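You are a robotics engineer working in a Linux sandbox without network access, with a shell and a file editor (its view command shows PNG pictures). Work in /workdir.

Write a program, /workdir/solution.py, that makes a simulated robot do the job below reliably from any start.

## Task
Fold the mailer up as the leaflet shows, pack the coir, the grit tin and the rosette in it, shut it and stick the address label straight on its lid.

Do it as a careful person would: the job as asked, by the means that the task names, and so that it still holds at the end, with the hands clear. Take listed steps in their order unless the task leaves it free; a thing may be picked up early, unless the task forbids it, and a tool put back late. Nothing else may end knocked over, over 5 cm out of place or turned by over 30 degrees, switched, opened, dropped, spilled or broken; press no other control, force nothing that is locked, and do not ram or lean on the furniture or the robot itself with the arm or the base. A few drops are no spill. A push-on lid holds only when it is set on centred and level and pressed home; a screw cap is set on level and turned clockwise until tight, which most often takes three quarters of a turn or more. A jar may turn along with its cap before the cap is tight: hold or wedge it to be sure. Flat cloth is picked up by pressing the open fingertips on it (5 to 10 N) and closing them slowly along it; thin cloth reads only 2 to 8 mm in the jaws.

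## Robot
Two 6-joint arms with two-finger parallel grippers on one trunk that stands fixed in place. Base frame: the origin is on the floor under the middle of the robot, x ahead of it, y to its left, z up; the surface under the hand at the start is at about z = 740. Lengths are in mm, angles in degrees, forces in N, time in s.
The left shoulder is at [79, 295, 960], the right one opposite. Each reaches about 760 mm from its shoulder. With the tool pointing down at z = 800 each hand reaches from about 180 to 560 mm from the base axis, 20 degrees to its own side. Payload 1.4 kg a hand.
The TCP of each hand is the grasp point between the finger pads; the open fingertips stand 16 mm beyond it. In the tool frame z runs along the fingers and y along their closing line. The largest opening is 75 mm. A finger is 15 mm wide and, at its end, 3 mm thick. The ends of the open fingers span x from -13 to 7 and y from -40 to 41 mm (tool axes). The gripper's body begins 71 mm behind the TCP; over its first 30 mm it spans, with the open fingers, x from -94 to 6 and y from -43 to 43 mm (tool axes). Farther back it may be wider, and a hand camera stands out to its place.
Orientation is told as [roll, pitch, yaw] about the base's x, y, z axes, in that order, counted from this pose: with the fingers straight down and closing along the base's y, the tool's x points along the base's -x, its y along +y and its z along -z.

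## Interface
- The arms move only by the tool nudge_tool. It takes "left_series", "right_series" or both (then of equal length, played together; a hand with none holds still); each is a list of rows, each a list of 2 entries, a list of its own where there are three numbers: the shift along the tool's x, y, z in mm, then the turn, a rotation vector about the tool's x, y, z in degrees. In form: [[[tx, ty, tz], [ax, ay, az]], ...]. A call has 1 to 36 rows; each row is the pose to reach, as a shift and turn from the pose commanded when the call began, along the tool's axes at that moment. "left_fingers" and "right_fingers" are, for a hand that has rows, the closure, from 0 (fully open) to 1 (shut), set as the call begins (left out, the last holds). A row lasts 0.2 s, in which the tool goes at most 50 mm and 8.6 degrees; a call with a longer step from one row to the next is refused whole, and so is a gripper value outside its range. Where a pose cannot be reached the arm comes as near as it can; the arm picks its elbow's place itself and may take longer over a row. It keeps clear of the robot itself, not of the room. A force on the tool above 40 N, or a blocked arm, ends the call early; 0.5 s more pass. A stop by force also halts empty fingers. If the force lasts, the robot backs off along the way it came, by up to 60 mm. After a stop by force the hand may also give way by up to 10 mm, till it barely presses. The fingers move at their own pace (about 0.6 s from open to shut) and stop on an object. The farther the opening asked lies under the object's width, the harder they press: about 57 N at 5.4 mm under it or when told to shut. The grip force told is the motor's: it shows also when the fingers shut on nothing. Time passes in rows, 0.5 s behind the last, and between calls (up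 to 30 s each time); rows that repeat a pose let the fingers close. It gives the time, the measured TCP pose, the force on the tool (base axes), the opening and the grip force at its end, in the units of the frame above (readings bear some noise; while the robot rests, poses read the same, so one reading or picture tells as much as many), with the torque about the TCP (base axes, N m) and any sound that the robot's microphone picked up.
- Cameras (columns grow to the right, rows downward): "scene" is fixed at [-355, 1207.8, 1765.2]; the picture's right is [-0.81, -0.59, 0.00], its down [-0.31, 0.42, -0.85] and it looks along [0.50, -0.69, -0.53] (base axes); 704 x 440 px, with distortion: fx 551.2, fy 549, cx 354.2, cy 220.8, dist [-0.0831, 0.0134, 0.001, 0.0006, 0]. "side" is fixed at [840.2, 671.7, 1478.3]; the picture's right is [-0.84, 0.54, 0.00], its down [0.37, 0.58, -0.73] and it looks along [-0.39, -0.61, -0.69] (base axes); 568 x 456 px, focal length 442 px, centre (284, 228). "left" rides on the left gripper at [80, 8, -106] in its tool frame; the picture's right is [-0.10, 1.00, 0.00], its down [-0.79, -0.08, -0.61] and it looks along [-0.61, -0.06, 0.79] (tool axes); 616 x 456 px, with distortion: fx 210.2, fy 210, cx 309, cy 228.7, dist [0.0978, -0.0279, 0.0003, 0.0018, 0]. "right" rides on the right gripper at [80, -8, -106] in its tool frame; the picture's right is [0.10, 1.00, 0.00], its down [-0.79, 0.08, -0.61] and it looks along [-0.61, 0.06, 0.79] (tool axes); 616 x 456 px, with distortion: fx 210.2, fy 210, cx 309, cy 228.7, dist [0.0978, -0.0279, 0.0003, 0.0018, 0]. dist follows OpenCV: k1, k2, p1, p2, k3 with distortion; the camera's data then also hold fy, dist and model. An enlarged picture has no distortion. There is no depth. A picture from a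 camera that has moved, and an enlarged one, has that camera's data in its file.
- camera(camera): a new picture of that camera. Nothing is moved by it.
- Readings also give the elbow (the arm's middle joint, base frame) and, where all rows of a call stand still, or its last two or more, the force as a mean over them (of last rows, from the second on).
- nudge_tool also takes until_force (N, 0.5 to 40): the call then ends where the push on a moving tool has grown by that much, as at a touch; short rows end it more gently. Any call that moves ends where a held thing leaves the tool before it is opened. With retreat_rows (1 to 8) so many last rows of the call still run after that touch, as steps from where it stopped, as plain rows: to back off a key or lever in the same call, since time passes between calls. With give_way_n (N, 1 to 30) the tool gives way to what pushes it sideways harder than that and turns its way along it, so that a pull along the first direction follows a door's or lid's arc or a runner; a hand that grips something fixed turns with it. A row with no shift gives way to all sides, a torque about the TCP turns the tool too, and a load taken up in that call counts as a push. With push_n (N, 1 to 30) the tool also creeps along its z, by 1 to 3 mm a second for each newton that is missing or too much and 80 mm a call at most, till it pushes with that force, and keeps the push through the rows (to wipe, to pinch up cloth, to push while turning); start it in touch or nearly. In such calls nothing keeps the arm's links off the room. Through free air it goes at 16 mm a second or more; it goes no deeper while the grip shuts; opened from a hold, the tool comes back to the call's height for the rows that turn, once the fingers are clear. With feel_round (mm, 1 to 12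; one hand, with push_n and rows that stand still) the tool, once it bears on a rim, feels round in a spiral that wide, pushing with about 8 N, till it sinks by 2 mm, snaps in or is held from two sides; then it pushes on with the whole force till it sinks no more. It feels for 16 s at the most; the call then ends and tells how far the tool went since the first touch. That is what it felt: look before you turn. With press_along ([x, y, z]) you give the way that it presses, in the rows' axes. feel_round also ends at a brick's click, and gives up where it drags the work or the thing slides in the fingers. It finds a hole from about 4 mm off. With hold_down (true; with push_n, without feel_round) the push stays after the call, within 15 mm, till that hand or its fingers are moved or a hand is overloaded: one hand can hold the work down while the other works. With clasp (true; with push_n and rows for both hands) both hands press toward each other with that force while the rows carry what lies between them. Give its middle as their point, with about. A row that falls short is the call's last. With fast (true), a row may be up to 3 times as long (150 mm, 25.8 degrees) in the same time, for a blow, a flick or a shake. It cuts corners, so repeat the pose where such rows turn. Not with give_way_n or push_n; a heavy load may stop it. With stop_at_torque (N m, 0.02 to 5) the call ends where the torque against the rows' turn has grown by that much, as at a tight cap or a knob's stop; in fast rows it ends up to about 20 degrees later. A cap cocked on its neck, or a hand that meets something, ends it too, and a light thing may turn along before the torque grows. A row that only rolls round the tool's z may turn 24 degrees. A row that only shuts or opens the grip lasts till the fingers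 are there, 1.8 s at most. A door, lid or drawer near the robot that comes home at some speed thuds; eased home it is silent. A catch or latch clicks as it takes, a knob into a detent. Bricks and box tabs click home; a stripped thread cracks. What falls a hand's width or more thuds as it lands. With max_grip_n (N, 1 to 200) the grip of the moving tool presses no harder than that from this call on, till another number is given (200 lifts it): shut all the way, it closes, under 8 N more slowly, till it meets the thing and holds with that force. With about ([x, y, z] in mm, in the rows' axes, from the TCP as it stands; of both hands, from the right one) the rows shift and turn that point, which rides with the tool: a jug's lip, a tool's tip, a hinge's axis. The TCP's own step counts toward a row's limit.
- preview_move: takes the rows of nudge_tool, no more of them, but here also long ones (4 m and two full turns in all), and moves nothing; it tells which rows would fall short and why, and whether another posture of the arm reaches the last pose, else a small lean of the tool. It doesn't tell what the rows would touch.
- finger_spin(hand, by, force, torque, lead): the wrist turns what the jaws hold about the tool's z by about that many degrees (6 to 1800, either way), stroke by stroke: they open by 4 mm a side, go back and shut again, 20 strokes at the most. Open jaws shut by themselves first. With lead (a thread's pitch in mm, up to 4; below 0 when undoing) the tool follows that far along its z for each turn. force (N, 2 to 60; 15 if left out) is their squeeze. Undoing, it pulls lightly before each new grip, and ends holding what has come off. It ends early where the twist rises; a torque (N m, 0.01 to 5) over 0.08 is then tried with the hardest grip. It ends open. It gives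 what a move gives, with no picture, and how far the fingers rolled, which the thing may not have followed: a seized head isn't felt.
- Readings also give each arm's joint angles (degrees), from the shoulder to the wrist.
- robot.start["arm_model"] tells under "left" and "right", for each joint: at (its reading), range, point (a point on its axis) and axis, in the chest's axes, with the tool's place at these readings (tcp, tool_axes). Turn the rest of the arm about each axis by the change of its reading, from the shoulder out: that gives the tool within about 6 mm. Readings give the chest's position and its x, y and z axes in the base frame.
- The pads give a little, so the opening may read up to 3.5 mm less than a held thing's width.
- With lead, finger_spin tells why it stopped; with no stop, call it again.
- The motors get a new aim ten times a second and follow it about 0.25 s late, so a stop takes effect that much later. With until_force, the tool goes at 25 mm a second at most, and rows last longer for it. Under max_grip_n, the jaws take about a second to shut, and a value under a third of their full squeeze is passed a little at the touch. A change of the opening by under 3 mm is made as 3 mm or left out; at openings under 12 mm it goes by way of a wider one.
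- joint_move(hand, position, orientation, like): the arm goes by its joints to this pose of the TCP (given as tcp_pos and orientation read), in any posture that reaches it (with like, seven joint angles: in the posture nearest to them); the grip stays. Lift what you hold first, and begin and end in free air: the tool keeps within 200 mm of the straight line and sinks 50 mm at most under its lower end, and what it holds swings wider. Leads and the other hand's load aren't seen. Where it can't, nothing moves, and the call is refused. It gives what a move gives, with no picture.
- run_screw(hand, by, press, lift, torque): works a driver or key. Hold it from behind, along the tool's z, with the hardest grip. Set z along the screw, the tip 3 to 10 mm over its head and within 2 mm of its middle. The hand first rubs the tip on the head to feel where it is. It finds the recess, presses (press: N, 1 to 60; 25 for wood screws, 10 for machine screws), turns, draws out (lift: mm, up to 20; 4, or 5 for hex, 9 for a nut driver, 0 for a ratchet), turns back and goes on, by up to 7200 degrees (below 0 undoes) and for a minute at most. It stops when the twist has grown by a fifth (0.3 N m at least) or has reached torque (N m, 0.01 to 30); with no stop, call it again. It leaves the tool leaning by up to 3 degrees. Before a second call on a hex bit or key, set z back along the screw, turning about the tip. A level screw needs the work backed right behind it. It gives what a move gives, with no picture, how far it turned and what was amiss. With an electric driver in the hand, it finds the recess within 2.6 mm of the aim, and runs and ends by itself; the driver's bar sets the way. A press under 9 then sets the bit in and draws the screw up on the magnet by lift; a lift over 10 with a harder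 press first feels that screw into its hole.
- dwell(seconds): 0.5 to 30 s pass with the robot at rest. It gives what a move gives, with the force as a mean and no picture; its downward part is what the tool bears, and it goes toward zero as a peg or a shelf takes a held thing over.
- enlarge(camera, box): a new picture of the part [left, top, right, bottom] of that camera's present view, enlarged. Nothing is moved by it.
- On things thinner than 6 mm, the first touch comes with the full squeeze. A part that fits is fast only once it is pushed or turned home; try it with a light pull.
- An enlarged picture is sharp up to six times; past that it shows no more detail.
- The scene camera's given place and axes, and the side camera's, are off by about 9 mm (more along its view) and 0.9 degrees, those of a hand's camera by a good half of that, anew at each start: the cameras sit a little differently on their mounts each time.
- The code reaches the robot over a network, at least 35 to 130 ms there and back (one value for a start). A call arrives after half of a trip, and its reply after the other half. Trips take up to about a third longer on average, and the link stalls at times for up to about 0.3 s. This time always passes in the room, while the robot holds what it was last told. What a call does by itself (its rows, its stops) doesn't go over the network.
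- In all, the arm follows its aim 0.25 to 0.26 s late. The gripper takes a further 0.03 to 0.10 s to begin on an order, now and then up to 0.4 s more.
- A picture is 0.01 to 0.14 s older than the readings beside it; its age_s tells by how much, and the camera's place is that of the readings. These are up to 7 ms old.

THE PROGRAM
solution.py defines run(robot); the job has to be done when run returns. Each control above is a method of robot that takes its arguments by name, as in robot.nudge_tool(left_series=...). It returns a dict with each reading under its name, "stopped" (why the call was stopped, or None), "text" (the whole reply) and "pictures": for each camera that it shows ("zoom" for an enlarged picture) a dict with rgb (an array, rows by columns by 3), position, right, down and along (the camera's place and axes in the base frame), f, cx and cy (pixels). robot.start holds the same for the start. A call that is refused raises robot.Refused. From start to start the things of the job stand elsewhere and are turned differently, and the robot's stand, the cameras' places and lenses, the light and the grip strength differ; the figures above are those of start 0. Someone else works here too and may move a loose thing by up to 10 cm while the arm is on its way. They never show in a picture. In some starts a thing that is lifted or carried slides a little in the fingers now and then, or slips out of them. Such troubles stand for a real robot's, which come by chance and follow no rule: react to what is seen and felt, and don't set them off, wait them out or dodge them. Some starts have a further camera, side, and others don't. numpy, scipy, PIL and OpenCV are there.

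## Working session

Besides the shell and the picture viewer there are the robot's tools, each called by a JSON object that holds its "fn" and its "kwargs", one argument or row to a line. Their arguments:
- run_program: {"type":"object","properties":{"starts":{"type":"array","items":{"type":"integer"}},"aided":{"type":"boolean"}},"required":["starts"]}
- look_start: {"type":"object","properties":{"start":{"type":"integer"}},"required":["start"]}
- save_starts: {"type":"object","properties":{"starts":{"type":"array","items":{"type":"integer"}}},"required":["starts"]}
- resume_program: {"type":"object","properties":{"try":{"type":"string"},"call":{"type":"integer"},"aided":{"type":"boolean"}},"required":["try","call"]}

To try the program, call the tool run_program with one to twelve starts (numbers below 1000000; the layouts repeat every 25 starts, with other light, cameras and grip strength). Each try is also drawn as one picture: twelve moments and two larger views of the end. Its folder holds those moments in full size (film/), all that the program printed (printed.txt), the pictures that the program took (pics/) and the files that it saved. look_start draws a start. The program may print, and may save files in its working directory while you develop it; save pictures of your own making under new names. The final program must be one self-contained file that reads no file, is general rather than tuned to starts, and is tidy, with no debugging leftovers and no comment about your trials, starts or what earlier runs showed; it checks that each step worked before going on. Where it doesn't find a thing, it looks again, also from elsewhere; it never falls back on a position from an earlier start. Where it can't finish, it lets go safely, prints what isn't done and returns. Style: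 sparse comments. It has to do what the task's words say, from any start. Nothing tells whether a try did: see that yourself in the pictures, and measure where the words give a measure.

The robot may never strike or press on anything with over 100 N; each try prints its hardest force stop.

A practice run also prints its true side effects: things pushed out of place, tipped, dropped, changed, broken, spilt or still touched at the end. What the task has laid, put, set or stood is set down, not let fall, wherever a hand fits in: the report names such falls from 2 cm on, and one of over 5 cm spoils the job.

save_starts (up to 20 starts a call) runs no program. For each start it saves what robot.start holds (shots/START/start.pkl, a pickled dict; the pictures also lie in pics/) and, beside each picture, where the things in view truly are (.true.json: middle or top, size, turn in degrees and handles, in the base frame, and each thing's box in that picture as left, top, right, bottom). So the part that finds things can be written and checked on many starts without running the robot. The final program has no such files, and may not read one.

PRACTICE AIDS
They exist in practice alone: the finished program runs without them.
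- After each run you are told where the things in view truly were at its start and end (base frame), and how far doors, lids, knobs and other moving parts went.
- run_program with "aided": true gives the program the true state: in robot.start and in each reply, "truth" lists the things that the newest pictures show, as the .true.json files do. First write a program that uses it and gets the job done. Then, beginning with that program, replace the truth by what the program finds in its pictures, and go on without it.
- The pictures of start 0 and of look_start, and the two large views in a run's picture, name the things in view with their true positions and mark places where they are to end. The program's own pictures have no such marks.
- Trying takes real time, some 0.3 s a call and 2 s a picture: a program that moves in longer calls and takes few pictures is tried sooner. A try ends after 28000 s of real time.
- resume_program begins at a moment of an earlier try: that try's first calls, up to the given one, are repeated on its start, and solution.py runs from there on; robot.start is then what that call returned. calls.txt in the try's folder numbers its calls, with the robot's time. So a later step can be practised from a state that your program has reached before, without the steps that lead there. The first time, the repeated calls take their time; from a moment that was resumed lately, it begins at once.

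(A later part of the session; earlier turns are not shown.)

```bash
cd /workdir && ls runs | tail -15 && wc -l *.py | tail -30 && cat job.py
```

```text
182_start123
182_start124
182_start79
183_start1000
183_start1001
183_start1002
183_start1003
183_start1004
183_start1005
183_start1006
183_start1007
183_start1008
183_start1009
183_start1010
183_start1011
     9 t33.py
    11 t34.py
     8 t35.py
    12 t36.py
    19 t37.py
    12 t38.py
    20 t39.py
    11 t4.py
    14 t40.py
    36 t41.py
     6 t42.py
     9 t5.py
     7 t50.py
    14 t51.py
     8 t52.py
    13 t53.py
     9 t54.py
     5 t55.py
    16 t56.py
    14 t57.py
     9 t58.py
     9 t59.py
    18 t6.py
    18 t60.py
    14 t7.py
     7 t8.py
    10 t9.py
    16 vis.py
    14 xl.py
  8752 total
from eye import *
def clearance(B,M,points):
    "How far the things around stay from points that are given in the axes of M."
    P=points@M.R.T+M.o
    d=np.array([abs((P-F.o)@F.R)-size for F,size in B.things])
    return (norm(np.maximum(d,0),2)+np.minimum(d.max(2),0)).min(initial=25)
def spot(B,x,poses,turn=20,yaw=0,spare=5,slack=0):
    """The place near x and yaw where the mailer and the hands are clear of the things around, and the
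    poses are within reach. The present place will do if it is worse by no more than slack."""
    now=B.place; card=(B.box.edges(now.o)[0]-now.o)@now.R; card=card[(card[:,2]<60)&(abs(card[:,1])>104)]
    hands=np.concatenate([HAND@T.T+p-ROOM.o for _,(p,T) in poses(ROOM)]); hands=hands[(hands[:,2]<88)&(abs(hands[:,1])>120)]
    def crowding(M):
        free=clearance(B,M,card)
        return -free+3*max(8-free,0)+.1*abs(M.o[1])+.7*abs(M.yaw-yaw)+.4*abs(M.o[0]-x)-slack*(M is now)
    places=[now]+[Frame(x+dx,y,a) for dx in (-45,-30,-15,0,15) if x+dx>=280 for y in range(-130,141,10) for a in range(-turn,turn+1,4)]; best=np.inf,None
    for cost,M in sorted(zip(map(crowding,places),places),key=lambda c:c[0]):
        if cost>=best[0]: break
        cost+=2.5*max(0,12-clearance(B,M,hands))
        if cost>=best[0]: continue
        cost+=3*max(0,3-min(clearance(B,Frame(*(now.o+(M.o-now.o)*k)[:2],now.yaw+(M.yaw-now.yaw)*k),card) for k in (.3,.65)))
        cost+=4*max(0,spare-min(B.margin(h,pose) for h,pose in poses(M)))
        if cost<best[0]: best=cost,M
    best[1].cost=best[0]
    return best[1]
def drag(B,T,a,b,z=0,out=0):
    "Two fingertips press on the card and slide it to T."
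    def P(F,h,up,pitch=None):
        A=rv((0,-(pitches[h] if pitch is None else pitch),0))@rv((-SG[h]*out,0,0))@DOWN
        return F.o+F.axes(h)@(a,b,z+up)-A@TIP,A
    pitches={h:max((0,10,20,30),key=lambda v:min(8,B.margin(h,P(B.place,h,90,v),P(T,h,70,v)))) for h in SG}
    for _ in range(3):
        B.travel({h:P(B.place,h,90) for h in SG},{L:0,R:0}); M=look(B,L)
        if norm(P(M,L,90)[0]-B.cmd[L][0])<25: break
    B.go({h:P(M,h,14) for h in SG},rest=1)
    for h in SG: B.feel(h)
    goal={h:B.pose(h)[0]+P(T,h,0)[0]-P(M,h,0)[0] for h in SG}
    for _ in range(3):
        d={h:(goal[h]-B.pose(h)[0])*(1,1,0) for h in SG}; far=max(map(norm,d.values())); n=int(far/12)+1
        if far<5: break
        B.shift({h:[d[h]*min(1,i/n) for i in range(1,n+2)] for h in SG},push_n=6,along=-UP)
    for h in SG: B.level(h)
    B.shift({h:[UP*z for z in (4,15,40,70)] for h in SG}); B.sync(L,R); B.expect(T)
    B.travel({h:lookout(T,h) for h in SG}); look(B,L,15)
def holding(B,h): return 1<B.width(h)<14
def off(M,T): return norm(M.o-T.o)+3*abs(M.yaw-T.yaw)
def pry_pose(M,h,z,roll=0):
    return turned(M(h,(206,162,z),lean(-15.6,5.7),pad=(0,37.5,0)),M.o+M.axes(h)@(206,95,0),M.R[:,0]*SG[h]*roll)
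def pry(B,h,bias):
    "One fingertip pins the lid, the other bears on the wing's edge, and the hand rolls the wing up."
    P=lambda M,z: pry_pose(M,h,z)
    M=approach(B,h,lambda M:P(M,80),75); B.go({h:P(M,22)},rest=1); B.settle(h); B.go({h:P(M,10)}); B.feel(h)
    inward=-M.axes(h)[:,1]; axis=np.cross(UP,inward); half=vec(0,37.5*np.sign(B.cmd[h][1][:,1]@inward),0); p=B.pose(h)[0]
    B.shift({h:[inward*min(24,5*i) for i in range(1,8)]},push_n=3,along=-UP)
    B.shift({h:[-inward*(18-(B.pose(h)[0]-p)@inward)]*2},push_n=3,along=-UP)
    press=dict(push_n=21,along=-UP); B.shift({h:[0*UP]*5},**press)
    for _ in range(12):
        if vec(*B.last[h+'_moment'])@axis<-.0075*B.force(h)[2]: break
        B.turn(h,axis,1.2,TIP-half,**press)
    if bias: B.turn(h,axis,bias,TIP-half,**press)
    B.jaws(h,0,6,max_grip_n=9,**press)
    held=B.width(h)>62
    if held: B.turn(h,axis,36,TIP+half,**press)
    B.jaws(h,75,max_grip_n=200); B.sync(h); B.shift({h:[(UP-inward*.4)*z for z in (4,8,12,25,40)]}); B.sync(h)
    return held
def wing_pose(M,h,wall,lid,wing,skew=0,r=69,out=0,z=0):
    "The hand on its wing; wall and lid count from the table, and skew turns it in the wing's plane."
    run=vec(cd(lid),0,sd(lid)); across=vec(0,cd(wing),0)+vec(-sd(lid),0,cd(lid))*sd(wing)
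    return M(h,vec(64+69*cd(wall),93+out,1.5+69*sd(wall)+z)+r*run+56*across,across*cd(skew)+run*sd(skew),-run,vec(-3,0,-2))
def pinch_wing(B,h):
    "Slides a finger under the wing that has been pried up, and closes on it."
    M=approach(B,h,lambda M:wing_pose(M,h,0,0,35,out=45,z=75),46,**{h+'_wing':8}); inward=-M.axes(h)[:,1]
    P=lambda out,z=0: wing_pose(M,h,0,0,35,out=out,z=z); lacking=lambda: (P(0)[0]-B.pose(h)[0])@inward
    B.go({h:[P(32,30),P(32,8)]},{h:46},rest=1); B.settle(h); B.feel(h,4)
    for _ in range(3):
        B.sync(h); B.go({h:lifted(B.cmd[h],3.5)},rest=1); B.settle(h); B.shift({h:[inward*lacking()*min(1,i/5) for i in range(1,7)]})
        if lacking()<6: break
    B.jaws(h,0,4); B.cmd[h]=P(0)[0]+B.cmd[h][0]-B.pose(h)[0],B.cmd[h][1]
def pin_pose(M,h,z): return M(h,(-32,35,z),lean(-18,10),0)
def wing_spot(B,h,slack=0):
    grips=[(0,0,35,0,69,32,8),(0,0,35,0,69,45,75),(12,12,33),(25,25,30),(45,45,26,3),(70,70,20,10),(46,46,18,16)]
    return spot(B,310,lambda M:[(h,pry_pose(M,h,12,44)),(OTHER[h],pin_pose(M,OTHER[h],0))]+[(h,wing_pose(M,h,*v)) for v in grips],slack=slack)
def crease_spot(B,h):
    o=OTHER[h]; grips=[(46,46,18,16),(144,144,-10,32,69,0,-10),(160,138,-10,32,66,0,-4),(158,102,4,26,66),(100,80,6,26,66,0,14)]
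    return spot(B,405,lambda M:[(h,wing_pose(M,h,*v)) for v in grips]+[(o,crease_pose(M,o,22,50,56))],yaw=4*SG[h])
def crease_pose(M,h,a,b,z,ahead=7): return M(h,(a,b,z),lean(ahead,5),0)
def grip_wing(B,h):
    "Takes the wing where it stands in the air, unless the hand has it."
    for _ in range(3):
        if holding(B,h): return
        B.jaws(h,44); B.go({h:drawn(B.cmd[h],45)}); M=review(B,h,shift=15,back=20,lid=15,**{h+'_wing':10}); wall=B.box.A['back']; lid=wall+B.box.A['lid']
        pose=wing_pose(M,h,wall,lid,B.box.A[h+' wing'],np.interp(lid,(25,46,90),(3,16,26)),66)
        B.travel({h:drawn(pose,50)},{h:44}); B.go({h:pose},step=15,rest=1); B.settle(h); B.jaws(h,0)
    need(holding(B,h),'the wing cannot be held')
def take_wing(B):
    "Gets a wing between one hand's fingers."
    B.first=h=B.first or min(SG,key=lambda h:wing_spot(B,h).cost+crease_spot(B,h).cost)
    if B.box.A['back']>14: return grip_wing(B,h)
    for bias in (0,1.2,2.4,0,-1.2,1.2):
        for _ in range(4):
            T=wing_spot(B,h,8)
            if off(B.place,T)<10: break
            drag(B,T,10,135)
        if not pry(B,h,bias): continue
        B.expect(**{h+'_wing':12}); pinch_wing(B,h)
        if holding(B,h): return
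        B.jaws(h,46); B.go({h:lifted(drawn(B.cmd[h],40),60)}); review(B,h,**{h+'_wing':8})
    raise Failed('the blank could not be lifted')
def raise_back(B):
    "Swings the back wall up by the wing while the other hand pins the base."
    h=B.first; o=OTHER[h]; M=B.place; wall=B.box.A['back']
    G=lambda angle,wing,skew=0,**k: wing_pose(M,h,angle,angle,wing,skew,**k)
    H=lambda z: pin_pose(M,o,z)
    B.travel({o:H(70)},{o:0})
    if wall<35:
        B.go({o:H(14)},rest=1); B.hold(o,22)
        B.go({h:[G(*v) for v in [(12,33),(25,30),(45,26,3),(70,20,10),(90,15,22),(70,16,20),(46,18,16)] if v[0]>wall]},step=12,rest=1); B.unhold(o,30*UP)
    wall=np.clip(wall,46,70); B.expect(back=wall-8); need(holding(B,h),'the wing slipped out')
    M=crease_spot(B,h); B.go({h:G(wall,18,16),o:H(40)},step=15); B.go({o:H(14)},rest=1); B.hold(o,22)
    B.go({h:[G(70,16,22),G(90,10,30),G(104,0,32),G(106,0,32,z=-10)]},step=12,rest=1); B.unhold(o,M.axes(o)@(-12,10,25))
    B.go({o:[M(o,(-55,120,60),lean(-20,10),0),M(o,(-45,210,130),lean(-14,8),0)]})
    B.go({h:[G(125,-5,32,z=-10),G(144,-10,32,z=-10)],o:M(o,(40,220,130),lean(-3,5),0)},step=16,rest=1)
    B.expect(M,back=60,lid=0,**{h+'_wing':0}); need(holding(B,h),'the wing slipped out')
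def crease_back(B):
    "Presses the back wall nearly flat, so that it springs back to upright."
    h=B.first; o=OTHER[h]; B.expect(back=137,lid=8,**{h+'_wing':-5}); M=look(B,o,12,free=False,back=10,lid=12,**{h+'_wing':8})
    out=(B.cmd[h][0]-wing_pose(M,h,144,144,-10,32)[0])@M.axes(h)[:,1]; B.expect(back=75,lid=0)
    print('out',out)  #D
    G=lambda wall,lid,wing=-10,force=0,z=0,skew=32: lead(h,wing_pose(M,h,wall,lid,wing,skew,66,out,z),force*M.R@(sd(lid),0,-cd(lid)))
    P=lambda *v: crease_pose(M,o,*v)
    B.go({o:[P(22,50,110,0),P(22,50,56)]},rest=1)
    for wall,force in ((142,3),(156,7),(167,6),(173,6),(178,5)):
        B.go({h:G(min(wall,160),138,z=-4),o:lead(o,P(64+57*cd(wall),50,2+60*sd(wall)),M.R@(-force,0,-2*force),TIP)},step=5,rest=1)
    B.go({h:[G(158,120,-3,3),G(158,102,4,4,skew=26)]},step=8,rest=1)
    B.go({h:[G(155,124,-2,skew=26),G(138,122,0,skew=26)],o:[B.cmd[o],P(20,50,60)]},step=12); B.go({o:[P(40,70,110,0),P(90,230,130,0)]})
    B.go({h:[G(120,100,4,0,8,26),G(100,80,6,0,14,26)]},step=12,rest=1); B.expect(M,back=85,lid=-22,left_back_ear=-38,right_back_ear=-38,**{h+'_wing':2})
def wall_pose(M,h,angle,wall=None,depth=34,width=0):
    "The hand at an angle to the base, with the front wall's edge on the lower finger."
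    wall=angle if wall is None else wall; up=vec(-cd(angle),0,sd(angle))
    return M(h,vec(-64-69.5*cd(wall),52,1.5+69.5*sd(wall))-depth*up+width/2*vec(sd(angle),0,cd(angle)),up*cd(24)+(0,sd(24),0),0)
def reared(M,angle):
    "The box tipped backward about the foot of its back wall."
    F=M.moved(); F.o,F.R=turned((M.o,M.R),M.o+64*M.R[:,0],M.R[:,1]*angle)
    return F
def rear_pose(M,h,angle,z=10): return wing_pose(M,h,80-angle,56-angle,5,26,66,z=z)
def front_poses(M,h):
    o=OTHER[h]; F=reared(M.moved(-10),12)
    return [(h,rear_pose(M,h,17)),(h,drawn(rear_pose(M,h,17),42)),(o,wall_pose(F,o,52,0,0,56)),(o,wall_pose(F,o,52)),(o,wall_pose(M.moved(10),o,91))]
def front_edge(B,h):
    "How high the front wall's edge stands over the table."
    wall=B.box.A['front']
    return (B.box.o+B.box.R@(-64-69.5*cd(wall),52*SG[h],69.5*sd(wall)))[2]-TABLE
def take_front(B,h):
    "Gets a finger under the front wall's edge and closes on it."
    F=B.place; F.o,F.R=B.box.o,B.box.R; pitch=np.degrees(np.arcsin(-F.R[2,0])); angle=max(50,62-pitch); wall=min(angle,B.box.A['front'])
    P=lambda *v: wall_pose(F,h,angle,*v); depth=min(34,(front_edge(B,h)-12)/sd(angle+pitch))
    B.travel({h:lifted(P(wall,0,56),40)},{h:75}); B.settle(h); B.go({h:[P(wall,0,56),P(wall,depth,58)]},step=12,rest=1)
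    for k,width in ((.25,45),(.55,24),(1,0)): B.insist({h:P(wall+(angle-wall)*k,34,width)},{h:width},rest=2)
    if not holding(B,h): B.jaws(h,75); B.leave(h,drawn(B.cmd[h],70))
    return holding(B,h)
def tip_back(B,h):
    "The box is tipped backward by the wing, so that the other hand can take the front wall."
    o=OTHER[h]; grip_wing(B,h); was=B.place; M=spot(B,380,lambda M:front_poses(M,h),32,12*SG[h]); half=Frame(*(was.o+M.o)[:2]/2,(was.yaw+M.yaw)/2); z=18
    print(M.o,M.yaw,M.cost)  #D
    B.go({h:[rear_pose(half,h,-20,14),rear_pose(M,h,-10,14),rear_pose(M,h,5,14),rear_pose(M,h,17,z)]},step=12,rest=1)
    F=reared(M.moved(12),10); B.box=Mailer(F.o,F.R,B.box.A); B.expect(back=76,lid=-28)
    for attempt in range(4):
        need(holding(B,h),'the wing slipped out')
        B.travel({o:lifted(lookout(B.place,o),25)},{o:75}); look(B,o,18,5,front=2+4*attempt,back=6,lid=8,**{h+'_wing':7})
        print('edge',front_edge(B,o))  #D
        if front_edge(B,o)<36 and z<70: z+=min(36,52-front_edge(B,o)); B.go({h:rear_pose(M,h,17,z)},step=12,rest=1); B.box.o[2]+=12
        elif take_front(B,o): break
    B.jaws(h,36); B.go({h:drawn(B.cmd[h],42)},step=15); B.expect(B.place,back=86,lid=-23,**{h+'_wing':0})
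def raise_front(B):
    "Stands the front wall up, and keeps hold of it."
    h=B.first; o=OTHER[h]
    if B.box.A['front']<15: tip_back(B,h)
    else: take_front(B,o)
    need(holding(B,o),'the front wall was missed'); M=B.place
    B.go({o:[lifted(wall_pose(M,o,76),12),wall_pose(M,o,91)]},step=10,turn=4,rest=1); B.expect(front=40); need(holding(B,o),'the front wall slipped out')
    B.expect(front=85); review(B,h,0,shift=15,front=7,back=6,lid=6,**{h+'_wing':8})
def tow(B,h,T):
    "Slides the box, held by a wall, to T."
    B.go({h:carried(B.cmd[h],B.place,T)},step=15,turn=4,rest=2); B.expect(T)
# For each angle of an ear: how far out and how high it is pushed, and the hand's heading and leans.
BACK_EAR=vec((-46,50,26,268,5,48),(0,47,24,272,12,47),(30,45,25,268,0,48),(50,42,31,264,-28,49),(70,39,35,238,-37,28),(90,36,36,197,-34,22),(170,44,36,198,-37,20))
FRONT_EAR=vec((0,42,36,208,-8,8),(90,42,36,208,-12,15),(170,44,36,208,0,21))
def ear_pose(M,h,end,wall,angle,gap=4,force=0,beyond=0,up=0):
    "end is -1 for a front ear and 1 for a back ear."
    angles,*table=(BACK_EAR if end>0 else FRONT_EAR).T; r,z,cam,ahead,out=(np.interp(angle,angles,v) for v in table); r+=beyond
    n=vec(-end*cd(angle),-sd(angle),0); p=vec(end*(64+z*cd(wall)/sd(wall)-r*sd(angle)),100+r*cd(angle),z+up)-n*gap
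    return lead(h,M(h,p,lean(ahead,out),cam,vec(4,0,16)),M.axes(h)@n*force)
def ear_poses(M,h):
    return [(h,ear_pose(M,h,end,88,*v)) for end,*v in ((1,-46,28,0,42),(1,-20),(1,0),(1,30),(1,50),(1,80),(1,176),(-1,0,24),(-1,176))]
def fold_ear(B,h,end,again):
    "Bends an ear far enough in to stay in; each further try takes it nearer its crease."
    wall='back' if end>0 else 'front'; ear=h+' '+wall+' ear'; start=-46 if end>0 and B.box.A[ear]<20 else 0; M=B.place
    P=lambda *v,**k: ear_pose(M,h,end,B.box.A[wall],*v,**k)
    behind=[M(h,(45,205,112),lean(-14,32),245),P(start,28,beyond=45,up=25),P(start,28,beyond=42),P(start,28,beyond=4)] if end>0 else [P(0,24,beyond=10,up=75),P(0,24,beyond=8)]
    B.travel({h:behind[0]},{h:0}); B.go({h:behind[1:]},rest=1)
    B.go({h:[P(a,4,2,-5*again,-4*again) for a in (start,start/2,0,30,50,70,90,120,140,160)]+[P(176,4,5)]},step=8,rest=2)
    B.go({h:[P(140),P(110),P(100,up=25),P(100,up=70)]},step=15,rest=1)
    B.expect(**{ear:85}); look(B,h,12,front=4,back=3,lid=3,**{h+'_front_ear':35 if end<0 else 2,h+'_back_ear':45 if end>0 else 5})
def fold_ears(B,h):
    for end,ear in ((1,' back ear'),(-1,' front ear')):
        for again in range(3):
            if B.box.A[h+ear]>=80: break
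            if end<0 and h==B.first and (again or B.box.A['front']>89.5): set_front(B,h,85.5,2.6)
            fold_ear(B,h,end,again)
        need(B.box.A[h+ear]>=62,'the '+h+ear+' does not stay in')
< truncated lines 256-448 >
... except Failed: return name not in B.packed
    return (abs(B.place.local(L,B.seen[name].o)[:2])>(64,100)).any()
def pack(B):
    "Carries the goods to the box till all of them are seen in it."
    left=list(GOODS)
    for _ in range(5):
        try:
            # A hand that has to lean far needs the board cleared first.
            for name in sorted(left,key=lambda name:grasps(B,name,B.seen[name])[0][1]>33):
                carry(B,name); B.packed.add(name)
        except Failed as trouble:
            print(trouble)  #D
            B.jaws(L,min(75,B.width(L)+12),max_grip_n=200); rise(B)
        left=[name for name in unpacked(B) if astray(B,name)]
        if not left: return
    raise Failed('not packed: '+', '.join(left))
def lid_angle(B): return B.box.A['back']+B.box.A['lid']-90
def on_lid(lid,u,v=0):
    "A point u along the lid from its hinge and v off its inner face; lid is counted from upright."
    return vec(64-u*sd(lid)-v*cd(lid),0,70+u*cd(lid)-v*sd(lid))
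def hold_front(B,h,b,out):
    P=lambda M,z,a=-63: M(h,(a,b,z),lean(0,out),0)
    M=approach(B,h,lambda M:P(M,120,-80),30); B.go({h:[P(M,85),P(M,45)]},rest=1); B.settle(h); B.jaws(h,0)
    need(B.width(h)>1,'the front wall was missed')
def leave_front(B,h):
    B.jaws(h,30); B.sync(h); B.shift({h:[B.place.axes(h)@(-z/8,z/3,z) for z in (10,30,50,80,110)]}); B.travel({h:lookout(B.place,h)})
def turn_wing(B,h):
    "Pinches a wing and turns it forward."
    M=B.place; lid=lid_angle(B); wing=max(B.box.A[h+' wing'],-lid/2); P=lambda lid,wing: wing_pose(M,h,90,90+lid,wing,38,72)
    B.travel({h:drawn(P(lid,wing),60)},{h:44}); B.go({h:P(lid,wing)},rest=1); B.jaws(h,0)
    if B.width(h)>1: B.go({h:[P(lid+(8-lid)*k,wing+(104-wing)*k) for k in (.25,.5,.75,1)]+[P(4,80),P(0,56)]},step=12,rest=1)
    B.jaws(h,30); B.leave(h,drawn(B.cmd[h],55))
    B.expect(lid=lid/2+90-B.box.A['back'],**{h+'_wing':45}); review(B,h,0,shift=12,lid=8,**{h+'_wing':22})
def squeeze_wing(B,h):
    "The front finger pushes a wing inward, and the jaws press it onto the lid."
    M=B.place; lid=lid_angle(B); run=on_lid(lid,1)-on_lid(lid,0)
    def P(b,ahead,width,force=0):
        pose=M(h,on_lid(lid,64,ahead-width/2)+(0,b,0),run*sd(24)+(0,cd(24),0),-run)
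        return lead(h,pose,M.axes(h)@(0,-force,0),TIP)
    B.travel({h:drawn(P(150,36,60),45)},{h:60}); B.go({h:P(150,36,60)},rest=1); B.settle(h); B.go({h:[P(75,34,60,2),P(54,26,60,2)]},step=10,rest=1)
    for b,ahead,width in ((49,22,42),(48,19,29),(48,15,19)): B.insist({h:P(b,ahead,width,1)},{h:width},rest=2)
    for b in (62,54,66):
        if B.width(h)>24: B.insist({h:P(b,20,38,1)},{h:B.width(h)+5},rest=1); B.insist({h:P(b,15,19,1)},{h:19-(b-48)/4},rest=2)
    B.insist({h:P(56,28,46)},{h:46}); B.leave(h,[P(105,32,46),drawn(P(130,32,46),50)])
    B.expect(**{h+'_wing':85}); review(B,h,0,shift=12,lid=8,**{h+'_wing':22})
def fold_wing(B,h):
    review(B,h,0,lid=8,**{h+'_wing':8})
    for _ in range(5):
        if B.box.A[h+' wing']<40: turn_wing(B,h)
        elif B.box.A[h+' wing']<78: squeeze_wing(B,h)
    need(B.box.A[h+' wing']>70,'the '+h+' wing does not stay in')
def bring(B,h,T):
    "Tows the box to T while the other hand watches."
    for _ in range(3):
        if off(B.place,T)<12: return
        tow(B,h,T); review(B,OTHER[h],shift=12)
def fold_flaps(B):
    "One hand holds the front wall and keeps the box where the other hand reaches the flaps."
    B.travel({L:lookout(B.place,L)})
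    if B.box.A['tuck']>66: return
    need(lid_angle(B)<35,'the lid is stuck half shut')
    if B.box.A['left wing']<70: hold_front(B,R,66,23); bring(B,R,Frame(378,5,5)); fold_wing(B,L); leave_front(B,R)
    hold_front(B,L,56,45); bring(B,L,Frame(380,20,-5)); fold_wing(B,R)
    for _ in range(4):
        if B.box.A['tuck']<44 or lid_angle(B)>-1: fold_tuck(B,R)
    bring(B,L,Frame(404,14,2)); leave_front(B,L); need(B.box.A['tuck']>30,'the tuck flap does not stay in')
def way(angle): return vec(-sd(angle),0,cd(angle))
def tuck_pose(M,h,lid,angle):
    "The hand on the tuck flap, whose angle is counted from upright."
    out=np.interp(angle,[20,70],[38,28])
    return M(h,on_lid(lid,125)+30*way(angle)+(0,35,0),way(max(angle,3))*cd(out)+(0,sd(out),0),0)
def fold_tuck(B,h):
    "Bends the tuck flap in and the lid back, so that the lid springs to upright."
    M=review(B,h,56,lid=8,tuck=8); lid=lid_angle(B); now=lid+B.box.A['tuck']; P=lambda *v: tuck_pose(M,h,*v)
    B.travel({h:drawn(P(lid,now),70)}); B.go({h:P(lid,now)},rest=1); B.jaws(h,0)
    if B.width(h)>1: B.go({h:[P(-5,max(now,25)),P(-8,50),P(-12,76),P(-30,80),P(-10,62),P(-5,48)]},step=12,turn=5,rest=1)
    B.jaws(h,30); B.leave(h,drawn(B.cmd[h],70),rest=1); B.expect(lid=-10,tuck=50); review(B,h,shift=12,lid=8,tuck=22)
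def shut_pose(M,h,lid,tuck,width,tilt,force=0,gap=2):
    "The near fingertip on the tuck flap."
    pose=M(h,on_lid(lid,125)+45*way(lid+tuck)-gap*way(lid+tuck+90)+(0,10,0),lean(-tilt,8),0,pad=way(tilt+90)*width/2)
    return lead(h,pose,M.R@way(lid+tuck+90)*force,TIP)
def pinch_tuck(B,h):
    "Pinches the tuck flap toward the lid. The lid is kept near upright, or the box would slide."
    review(B,h,lid=6,tuck=8); lid=lid_angle(B); tuck=B.box.A['tuck']; bent=tuck>66; more=np.clip(lid-8,0,10)*bent
    start=lambda M: shut_pose(M,h,lid,tuck,75,lid+3 if bent else 28,0,12 if bent else 18)
    def pinch(*keys):
        for lid,bend,width,tilt,force in keys:
            if bend>tuck: B.insist({h:shut_pose(B.place,h,lid+more,bend,width,tilt+more,force)},{h:width},step=8,rest=1)
        B.expect(lid=lid+more+94-B.box.A['back'],tuck=bend-5)
        return glance(B,h,10,lid=6,tuck=12) and B.box.A['tuck']>bend-25
    M=approach(B,h,lambda M:drawn(start(M),35+25*bent),75,OTHER[h]); B.go({h:start(M)},rest=1); B.settle(h)
    if not bent:
        B.go({h:[shut_pose(M,h,*v) for v in ((lid+4,tuck,75,26),(max(17,lid+6),tuck+10,75,20,1),(max(15,lid),77,75,16,2))]},step=8,rest=1)
    elif lid>22:
        B.go({h:[shut_pose(M,h,v,tuck+4,75,v+3,1) for v in (lid,lid/2+8,16)]},step=8,rest=1)
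        B.expect(lid=108-B.box.A['back']); glance(B,OTHER[h],12,lid=8,tuck=8)
    need(pinch((7,89,66,11,2),(3,103,56,7,2),(5,119,44,3,1.5)),'the tuck flap does not bend in')
    need(pinch((14,132,37,0,1),(22,140,34,0,0)),'the tuck flap sprang out')
def lower_lid(B,h):
    "Leads the pinched tuck flap in. The wings may push the box along as they enter."
    for keys in [((34,12),(46,24))]+[((56,33),(64,40),(72,47))]*3:
        was=lid_angle(B); keys=[key for key in keys if key[0]>was]
        for lid,tilt in keys: B.insist({h:shut_pose(B.place,h,lid,140,34,tilt)},step=8,rest=1)
        if keys: B.expect(lid=lid+86-B.box.A['back'])
        glance(B,OTHER[h],12,lid=12,tuck=6); glance(B,h,4,lid=4,tuck=12)
        if B.sabotage_lid(): break  #D
        if lid_angle(B)>63: return
    # Back where it rests, the lid does not bear on the fingers as they let go.
    for lid,tilt in ((56,33),(42,20),(30,8),(20,0)):
        if .4<lid/max(1,lid_angle(B))<1: B.insist({h:shut_pose(B.place,h,lid,140,34,tilt)},step=8,rest=1)
    raise Failed('the lid does not come down')
def shut(B,h):
    "One hand holds the tuck flap in; the other presses the lid home."
    o=OTHER[h]; pinch_tuck(B,h); lower_lid(B,h); M=B.place
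    Q=lambda lid,gap: M(o,on_lid(lid,55,-gap)+(0,45,0),lean(-3,25),0)
    B.travel({o:Q(72,70)},{o:0}); B.go({o:Q(72,2)},step=10,rest=1); B.insist({h:drawn(B.cmd[h],55)},step=8,rest=1)
    B.go({o:[Q(lid,-3) for lid in (80,86,92)]},step=5,rest=1); need(55<B.tip(o)[2]-TABLE<81,'the lid does not go home'); B.hold(o,15)
    B.go({h:lifted(carried(B.cmd[h],M,M.moved(0,SG[h]*60)),25)}); B.travel({h:lookout(M,h)}); B.unhold(o,70*UP)
    B.expect(lid=85,tuck=90,left_wing=90,right_wing=90); review(B,o,shift=15,lid=14,tuck=8)
def shut_box(B):
    if lid_angle(B)<82: shut(B,L)
    need(lid_angle(B)>82,'the lid does not stay shut'); B.expect(lid=180-B.box.A['back'],tuck=88)
def label_pose(F,slew,tilt,z,back=0,a=0,roll=0):
    "The right hand on the label's outer front corner, which is bent up by tilt at the height z."
    end=way(90-tilt); up=end*cd(slew)+(0,sd(slew),0); bend=vec(a-15.3,39,z)
    pose=F(R,bend+end*16+up*back,up,np.cross(way(-tilt),up))
    return turned(pose,F.o+F.axes(R)@(bend*(1,.45,1)),-roll*F.R[:,0])
PEEL=[(26,71,28),(22,71),(22,90,0,0,8),(24,150)]
def slews(B,F):
    "The angles by which the hand may slew outward at the feeder, the best first."
    def cost(slew):
        poses=[label_pose(F,slew,*v) for v in PEEL]
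        return abs(slew)/8-min(10,B.margin(R,*poses))+max(0,-B.off_wall(R,poses[0]))
    return sorted(range(-40,46,5),key=cost)
def stick_pose(M,slew,z,back=0):
    "The label's corner z over the lid. A hand that slews far is rolled, to keep it off the lid."
    roll=np.interp(z,(0,30),(.4*max(0,slew-15),-8))
    return label_pose(M,slew,24,70+z-22*sd(max(0,roll)),back,61.3-np.sqrt(61.3**2-min(z,30)**2),roll)
def press_pose(M,a,b,z): return M(L,(a,b,70+z),lean(5,20),0)
def watch_pose(M): return M(L,(50,105,175),lean(0,15))
def feeder_view(F): return F(R,(-35,0,165),lean(-10,0))
def choose_slew(B):
    "Looks at the label from close by, and picks the angle by which the hand slews outward to take it."
    park(B,L,R); F=close_in(B,R,'label',feeder_view,0); ranked=slews(B,F); B.things[0]=obstacles(B)[0]
    B.slew=next((v for v in ranked if all(B.reaches(R,label_pose(F,v,*pose)) for pose in PEEL)),ranked[0])
    print(B.slew,ranked[:4],'wall',B.wall,F.o,F.yaw)  #D
def label_spot(B):
    holds=lambda M:[stick_pose(M.moved(turn=turn),B.slew,*v) for v in ((70,),(2,),(2,40)) for turn in (-8,0)]
    return spot(B,410,lambda M:[(R,pose) for pose in holds(M)]+[(L,press_pose(M,32,-33,10)),(L,watch_pose(M))],52,slack=20)
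def turn_box(B):
    "Turns the shut box so that the hand with the label can reach its lid."
    choose_slew(B)
    for _ in range(2):
        if off(B.place,label_spot(B))<10: return
        for _ in range(3):
            T=label_spot(B)
            print(T.o,T.yaw,T.cost)  #D
            if off(B.place,T)<10: break
            drag(B,T,0,75,70,14)
        choose_slew(B)
def peel(B):
    "Pinches a corner of the label that stands over the feeder, and peels it up from there."
    F=B.seen['label']; P=lambda *v,**k: label_pose(F,B.slew,*v,**k)
    B.travel({R:P(35,110,30)},{R:36}); B.travel({R:P(*PEEL[0])}); B.settle(R); B.go({R:P(22,71)},step=10,rest=1); B.settle(R)
    B.go({R:P(22,75)},{R:14},rest=2); B.jaws(R,0,4); pinched=B.tip(R)[2]
    for z,roll in ((79,2),(83,4),(86,6),(88,8),(90,10),(92,12)):
        B.go({R:P(22,z,roll=roll)},step=10,rest=2)
        if B.tip(R)[2]>pinched+7: break
    for z in (96,104): B.go({R:P(22,z)},step=10,rest=2); need(B.force(R)[2]>-14,'the label does not come off')
    B.go({R:P(*PEEL[3])},step=12,turn=2)
def held_label(B,slew):
    "How far the label has shifted and turned in the fingers, or None if it is not seen there."
    (p,T),(p0,T0)=B.pose(R),label_pose(ROOM,slew,0,0); Q=T@T0.T
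    return slip(B.shot(L).view(B.err),p+Q@(ROOM.o+(-15.3,-39,0)-p0),Q)
def dab(B,M,*spots):
    for a,b in spots:
        B.go({L:[press_pose(M,a,b,24),press_pose(M,a,b,9)]},rest=1); B.feel(L,12); B.shift({L:[UP*z for z in (5,15,30,30)]}); B.sync(L)
def offer(B):
    "Brings the label over the lid; gives how it sits in the fingers, if it is seen there."
    B.go({R:lifted(B.cmd[R],max(0,950-B.cmd[R][0][2]))},step=15); review(B,L,0)
    M=approach(B,R,lambda M:stick_pose(M,B.slew,135),eye=L,step=20); B.go({R:stick_pose(M,B.slew,62)},step=15,rest=1); B.settle(R)
    B.travel({L:watch_pose(M)})
    return held_label(B,B.slew)
def stick(B):
    "Lays the label's far end on the lid, pins it and draws the fingers off the near end."
    found=offer(B)
    print('slip',found)  #D
    if found is None:
        F=B.seen['label']; B.travel({R:lifted(B.cmd[R],70),L:lookout(B.place,L)}); B.travel({R:lifted(feeder_view(F),55)},step=20)
        need(spy(B.shot(R).view(B.err),'label',FOOT['label'],F) is None,'the label stayed on the feeder'); found=offer(B)
    M=B.place; a,b,turn=(0,0,0) if found is None else found; P=lambda *v: stick_pose(M.moved(-a,-b),B.slew-turn,*v)
    B.go({R:P(55)},rest=1); B.settle(R); B.go({R:[P(z) for z in (44,36,28,20,11,2)]},step=3,rest=2)
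    B.travel({L:press_pose(M,32,0,50)}); dab(B,M,(32,0),(32,-33)); B.go({L:[press_pose(M,8,-33,18),press_pose(M,8,-33,8)]},rest=1); B.hold(L,15)
    B.jaws(R,12); B.hold(L,15); B.go({R:P(2,40)},step=5,rest=1); B.unhold(L,25*UP); B.go({R:P(65,50)}); B.travel({R:lookout(M,R)})
def press(B):
    "Dabs the label down all over and checks that it lies straight."
    M=approach(B,L,lambda M:press_pose(M,0,0,50),0,R); dab(B,M,(0,0),(32,33),(0,33),(-30,33),(-30,-33),(-30,0))
    B.go({L:press_pose(M,-30,0,60)}); M=review(B,L,lid=3); need(lid_angle(B)>82,'the lid has come open')
    F=spy(B.shot(L).view(B.err),'label',70,M,60)
    print('label',F and (M.local(L,F.o),F.yaw-M.yaw))  #D
    need(F and abs((F.yaw-M.yaw+90)%180-90)<8,'the label is not seen straight on the lid')
def prepare(B):
    B.box=survey(B)
    B.set_gauge(B.box)  #D
    scout(B,L,*GOODS); scout(B,R,'label'); B.things=obstacles(B)
def release(B):
    "Lets go with both hands and takes them clear."
    B.pressed.clear()
    for h in SG:
        if B.width(h)>1: B.jaws(h,75 if B.tip(h)[2]>TABLE+100 else min(75,B.width(h)+28),max_grip_n=200)
        B.sync(h); back=drawn(B.cmd[h],55 if B.tip(h)[2]<900 else 10)
        B.go({h:[B.eased(h,pose) for pose in (back,lifted(back,max(15,905-back[0][2])))]},step=15); B.sync(h)
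def take_stock(B):
    "Looks at a mailer that has been let go of, whose loose parts have sprung back."
    if not B.first: return
    A=B.box.A; B.expect(B.place); loose=dict(back=15,lid=12,left_wing=15,right_wing=15,tuck=12)
    if A['front']>15 and max(A['left inner'],A['right inner'])<80: A['front']=45; loose.update(front=20,left_front_ear=15,right_front_ear=15)
    if A['tuck']>70 and lid_angle(B)<82: A['lid']-=lid_angle(B)/2; A['tuck']*=.57; loose.update(lid=18,tuck=22)
    for h in (OTHER[B.first],B.first): review(B,h,shift=18,**loose)
STEPS={'finding the things':[prepare],
 'raising the back wall':[take_wing,raise_back,crease_back],
 'the front wall, the ears and the first side wall':[raise_front,first_ears,second_ears,first_side],
 'the second side wall':[second_side],
 'setting the box down':[to_packing],
 'packing':[pack],
 'shutting the box':[fold_flaps,shut_box],
 'sticking the label on':[turn_box,peel,stick],
 'pressing the label down':[press]}
def run(robot):
    "Works through the steps; after a failure it lets go, looks again and repeats the step."
    B=Bot(robot); todo=list(STEPS); failures=0
    while todo and failures<3:
        try:
            if failures: release(B); take_stock(B)
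            for stage in STEPS[todo[0]]: stage(B)
            todo.pop(0); failures=0
        except Exception as trouble:
            print(todo[0]+':',trouble); failures+=1
    if todo: print('not done:','; '.join(todo)); release(B)
```

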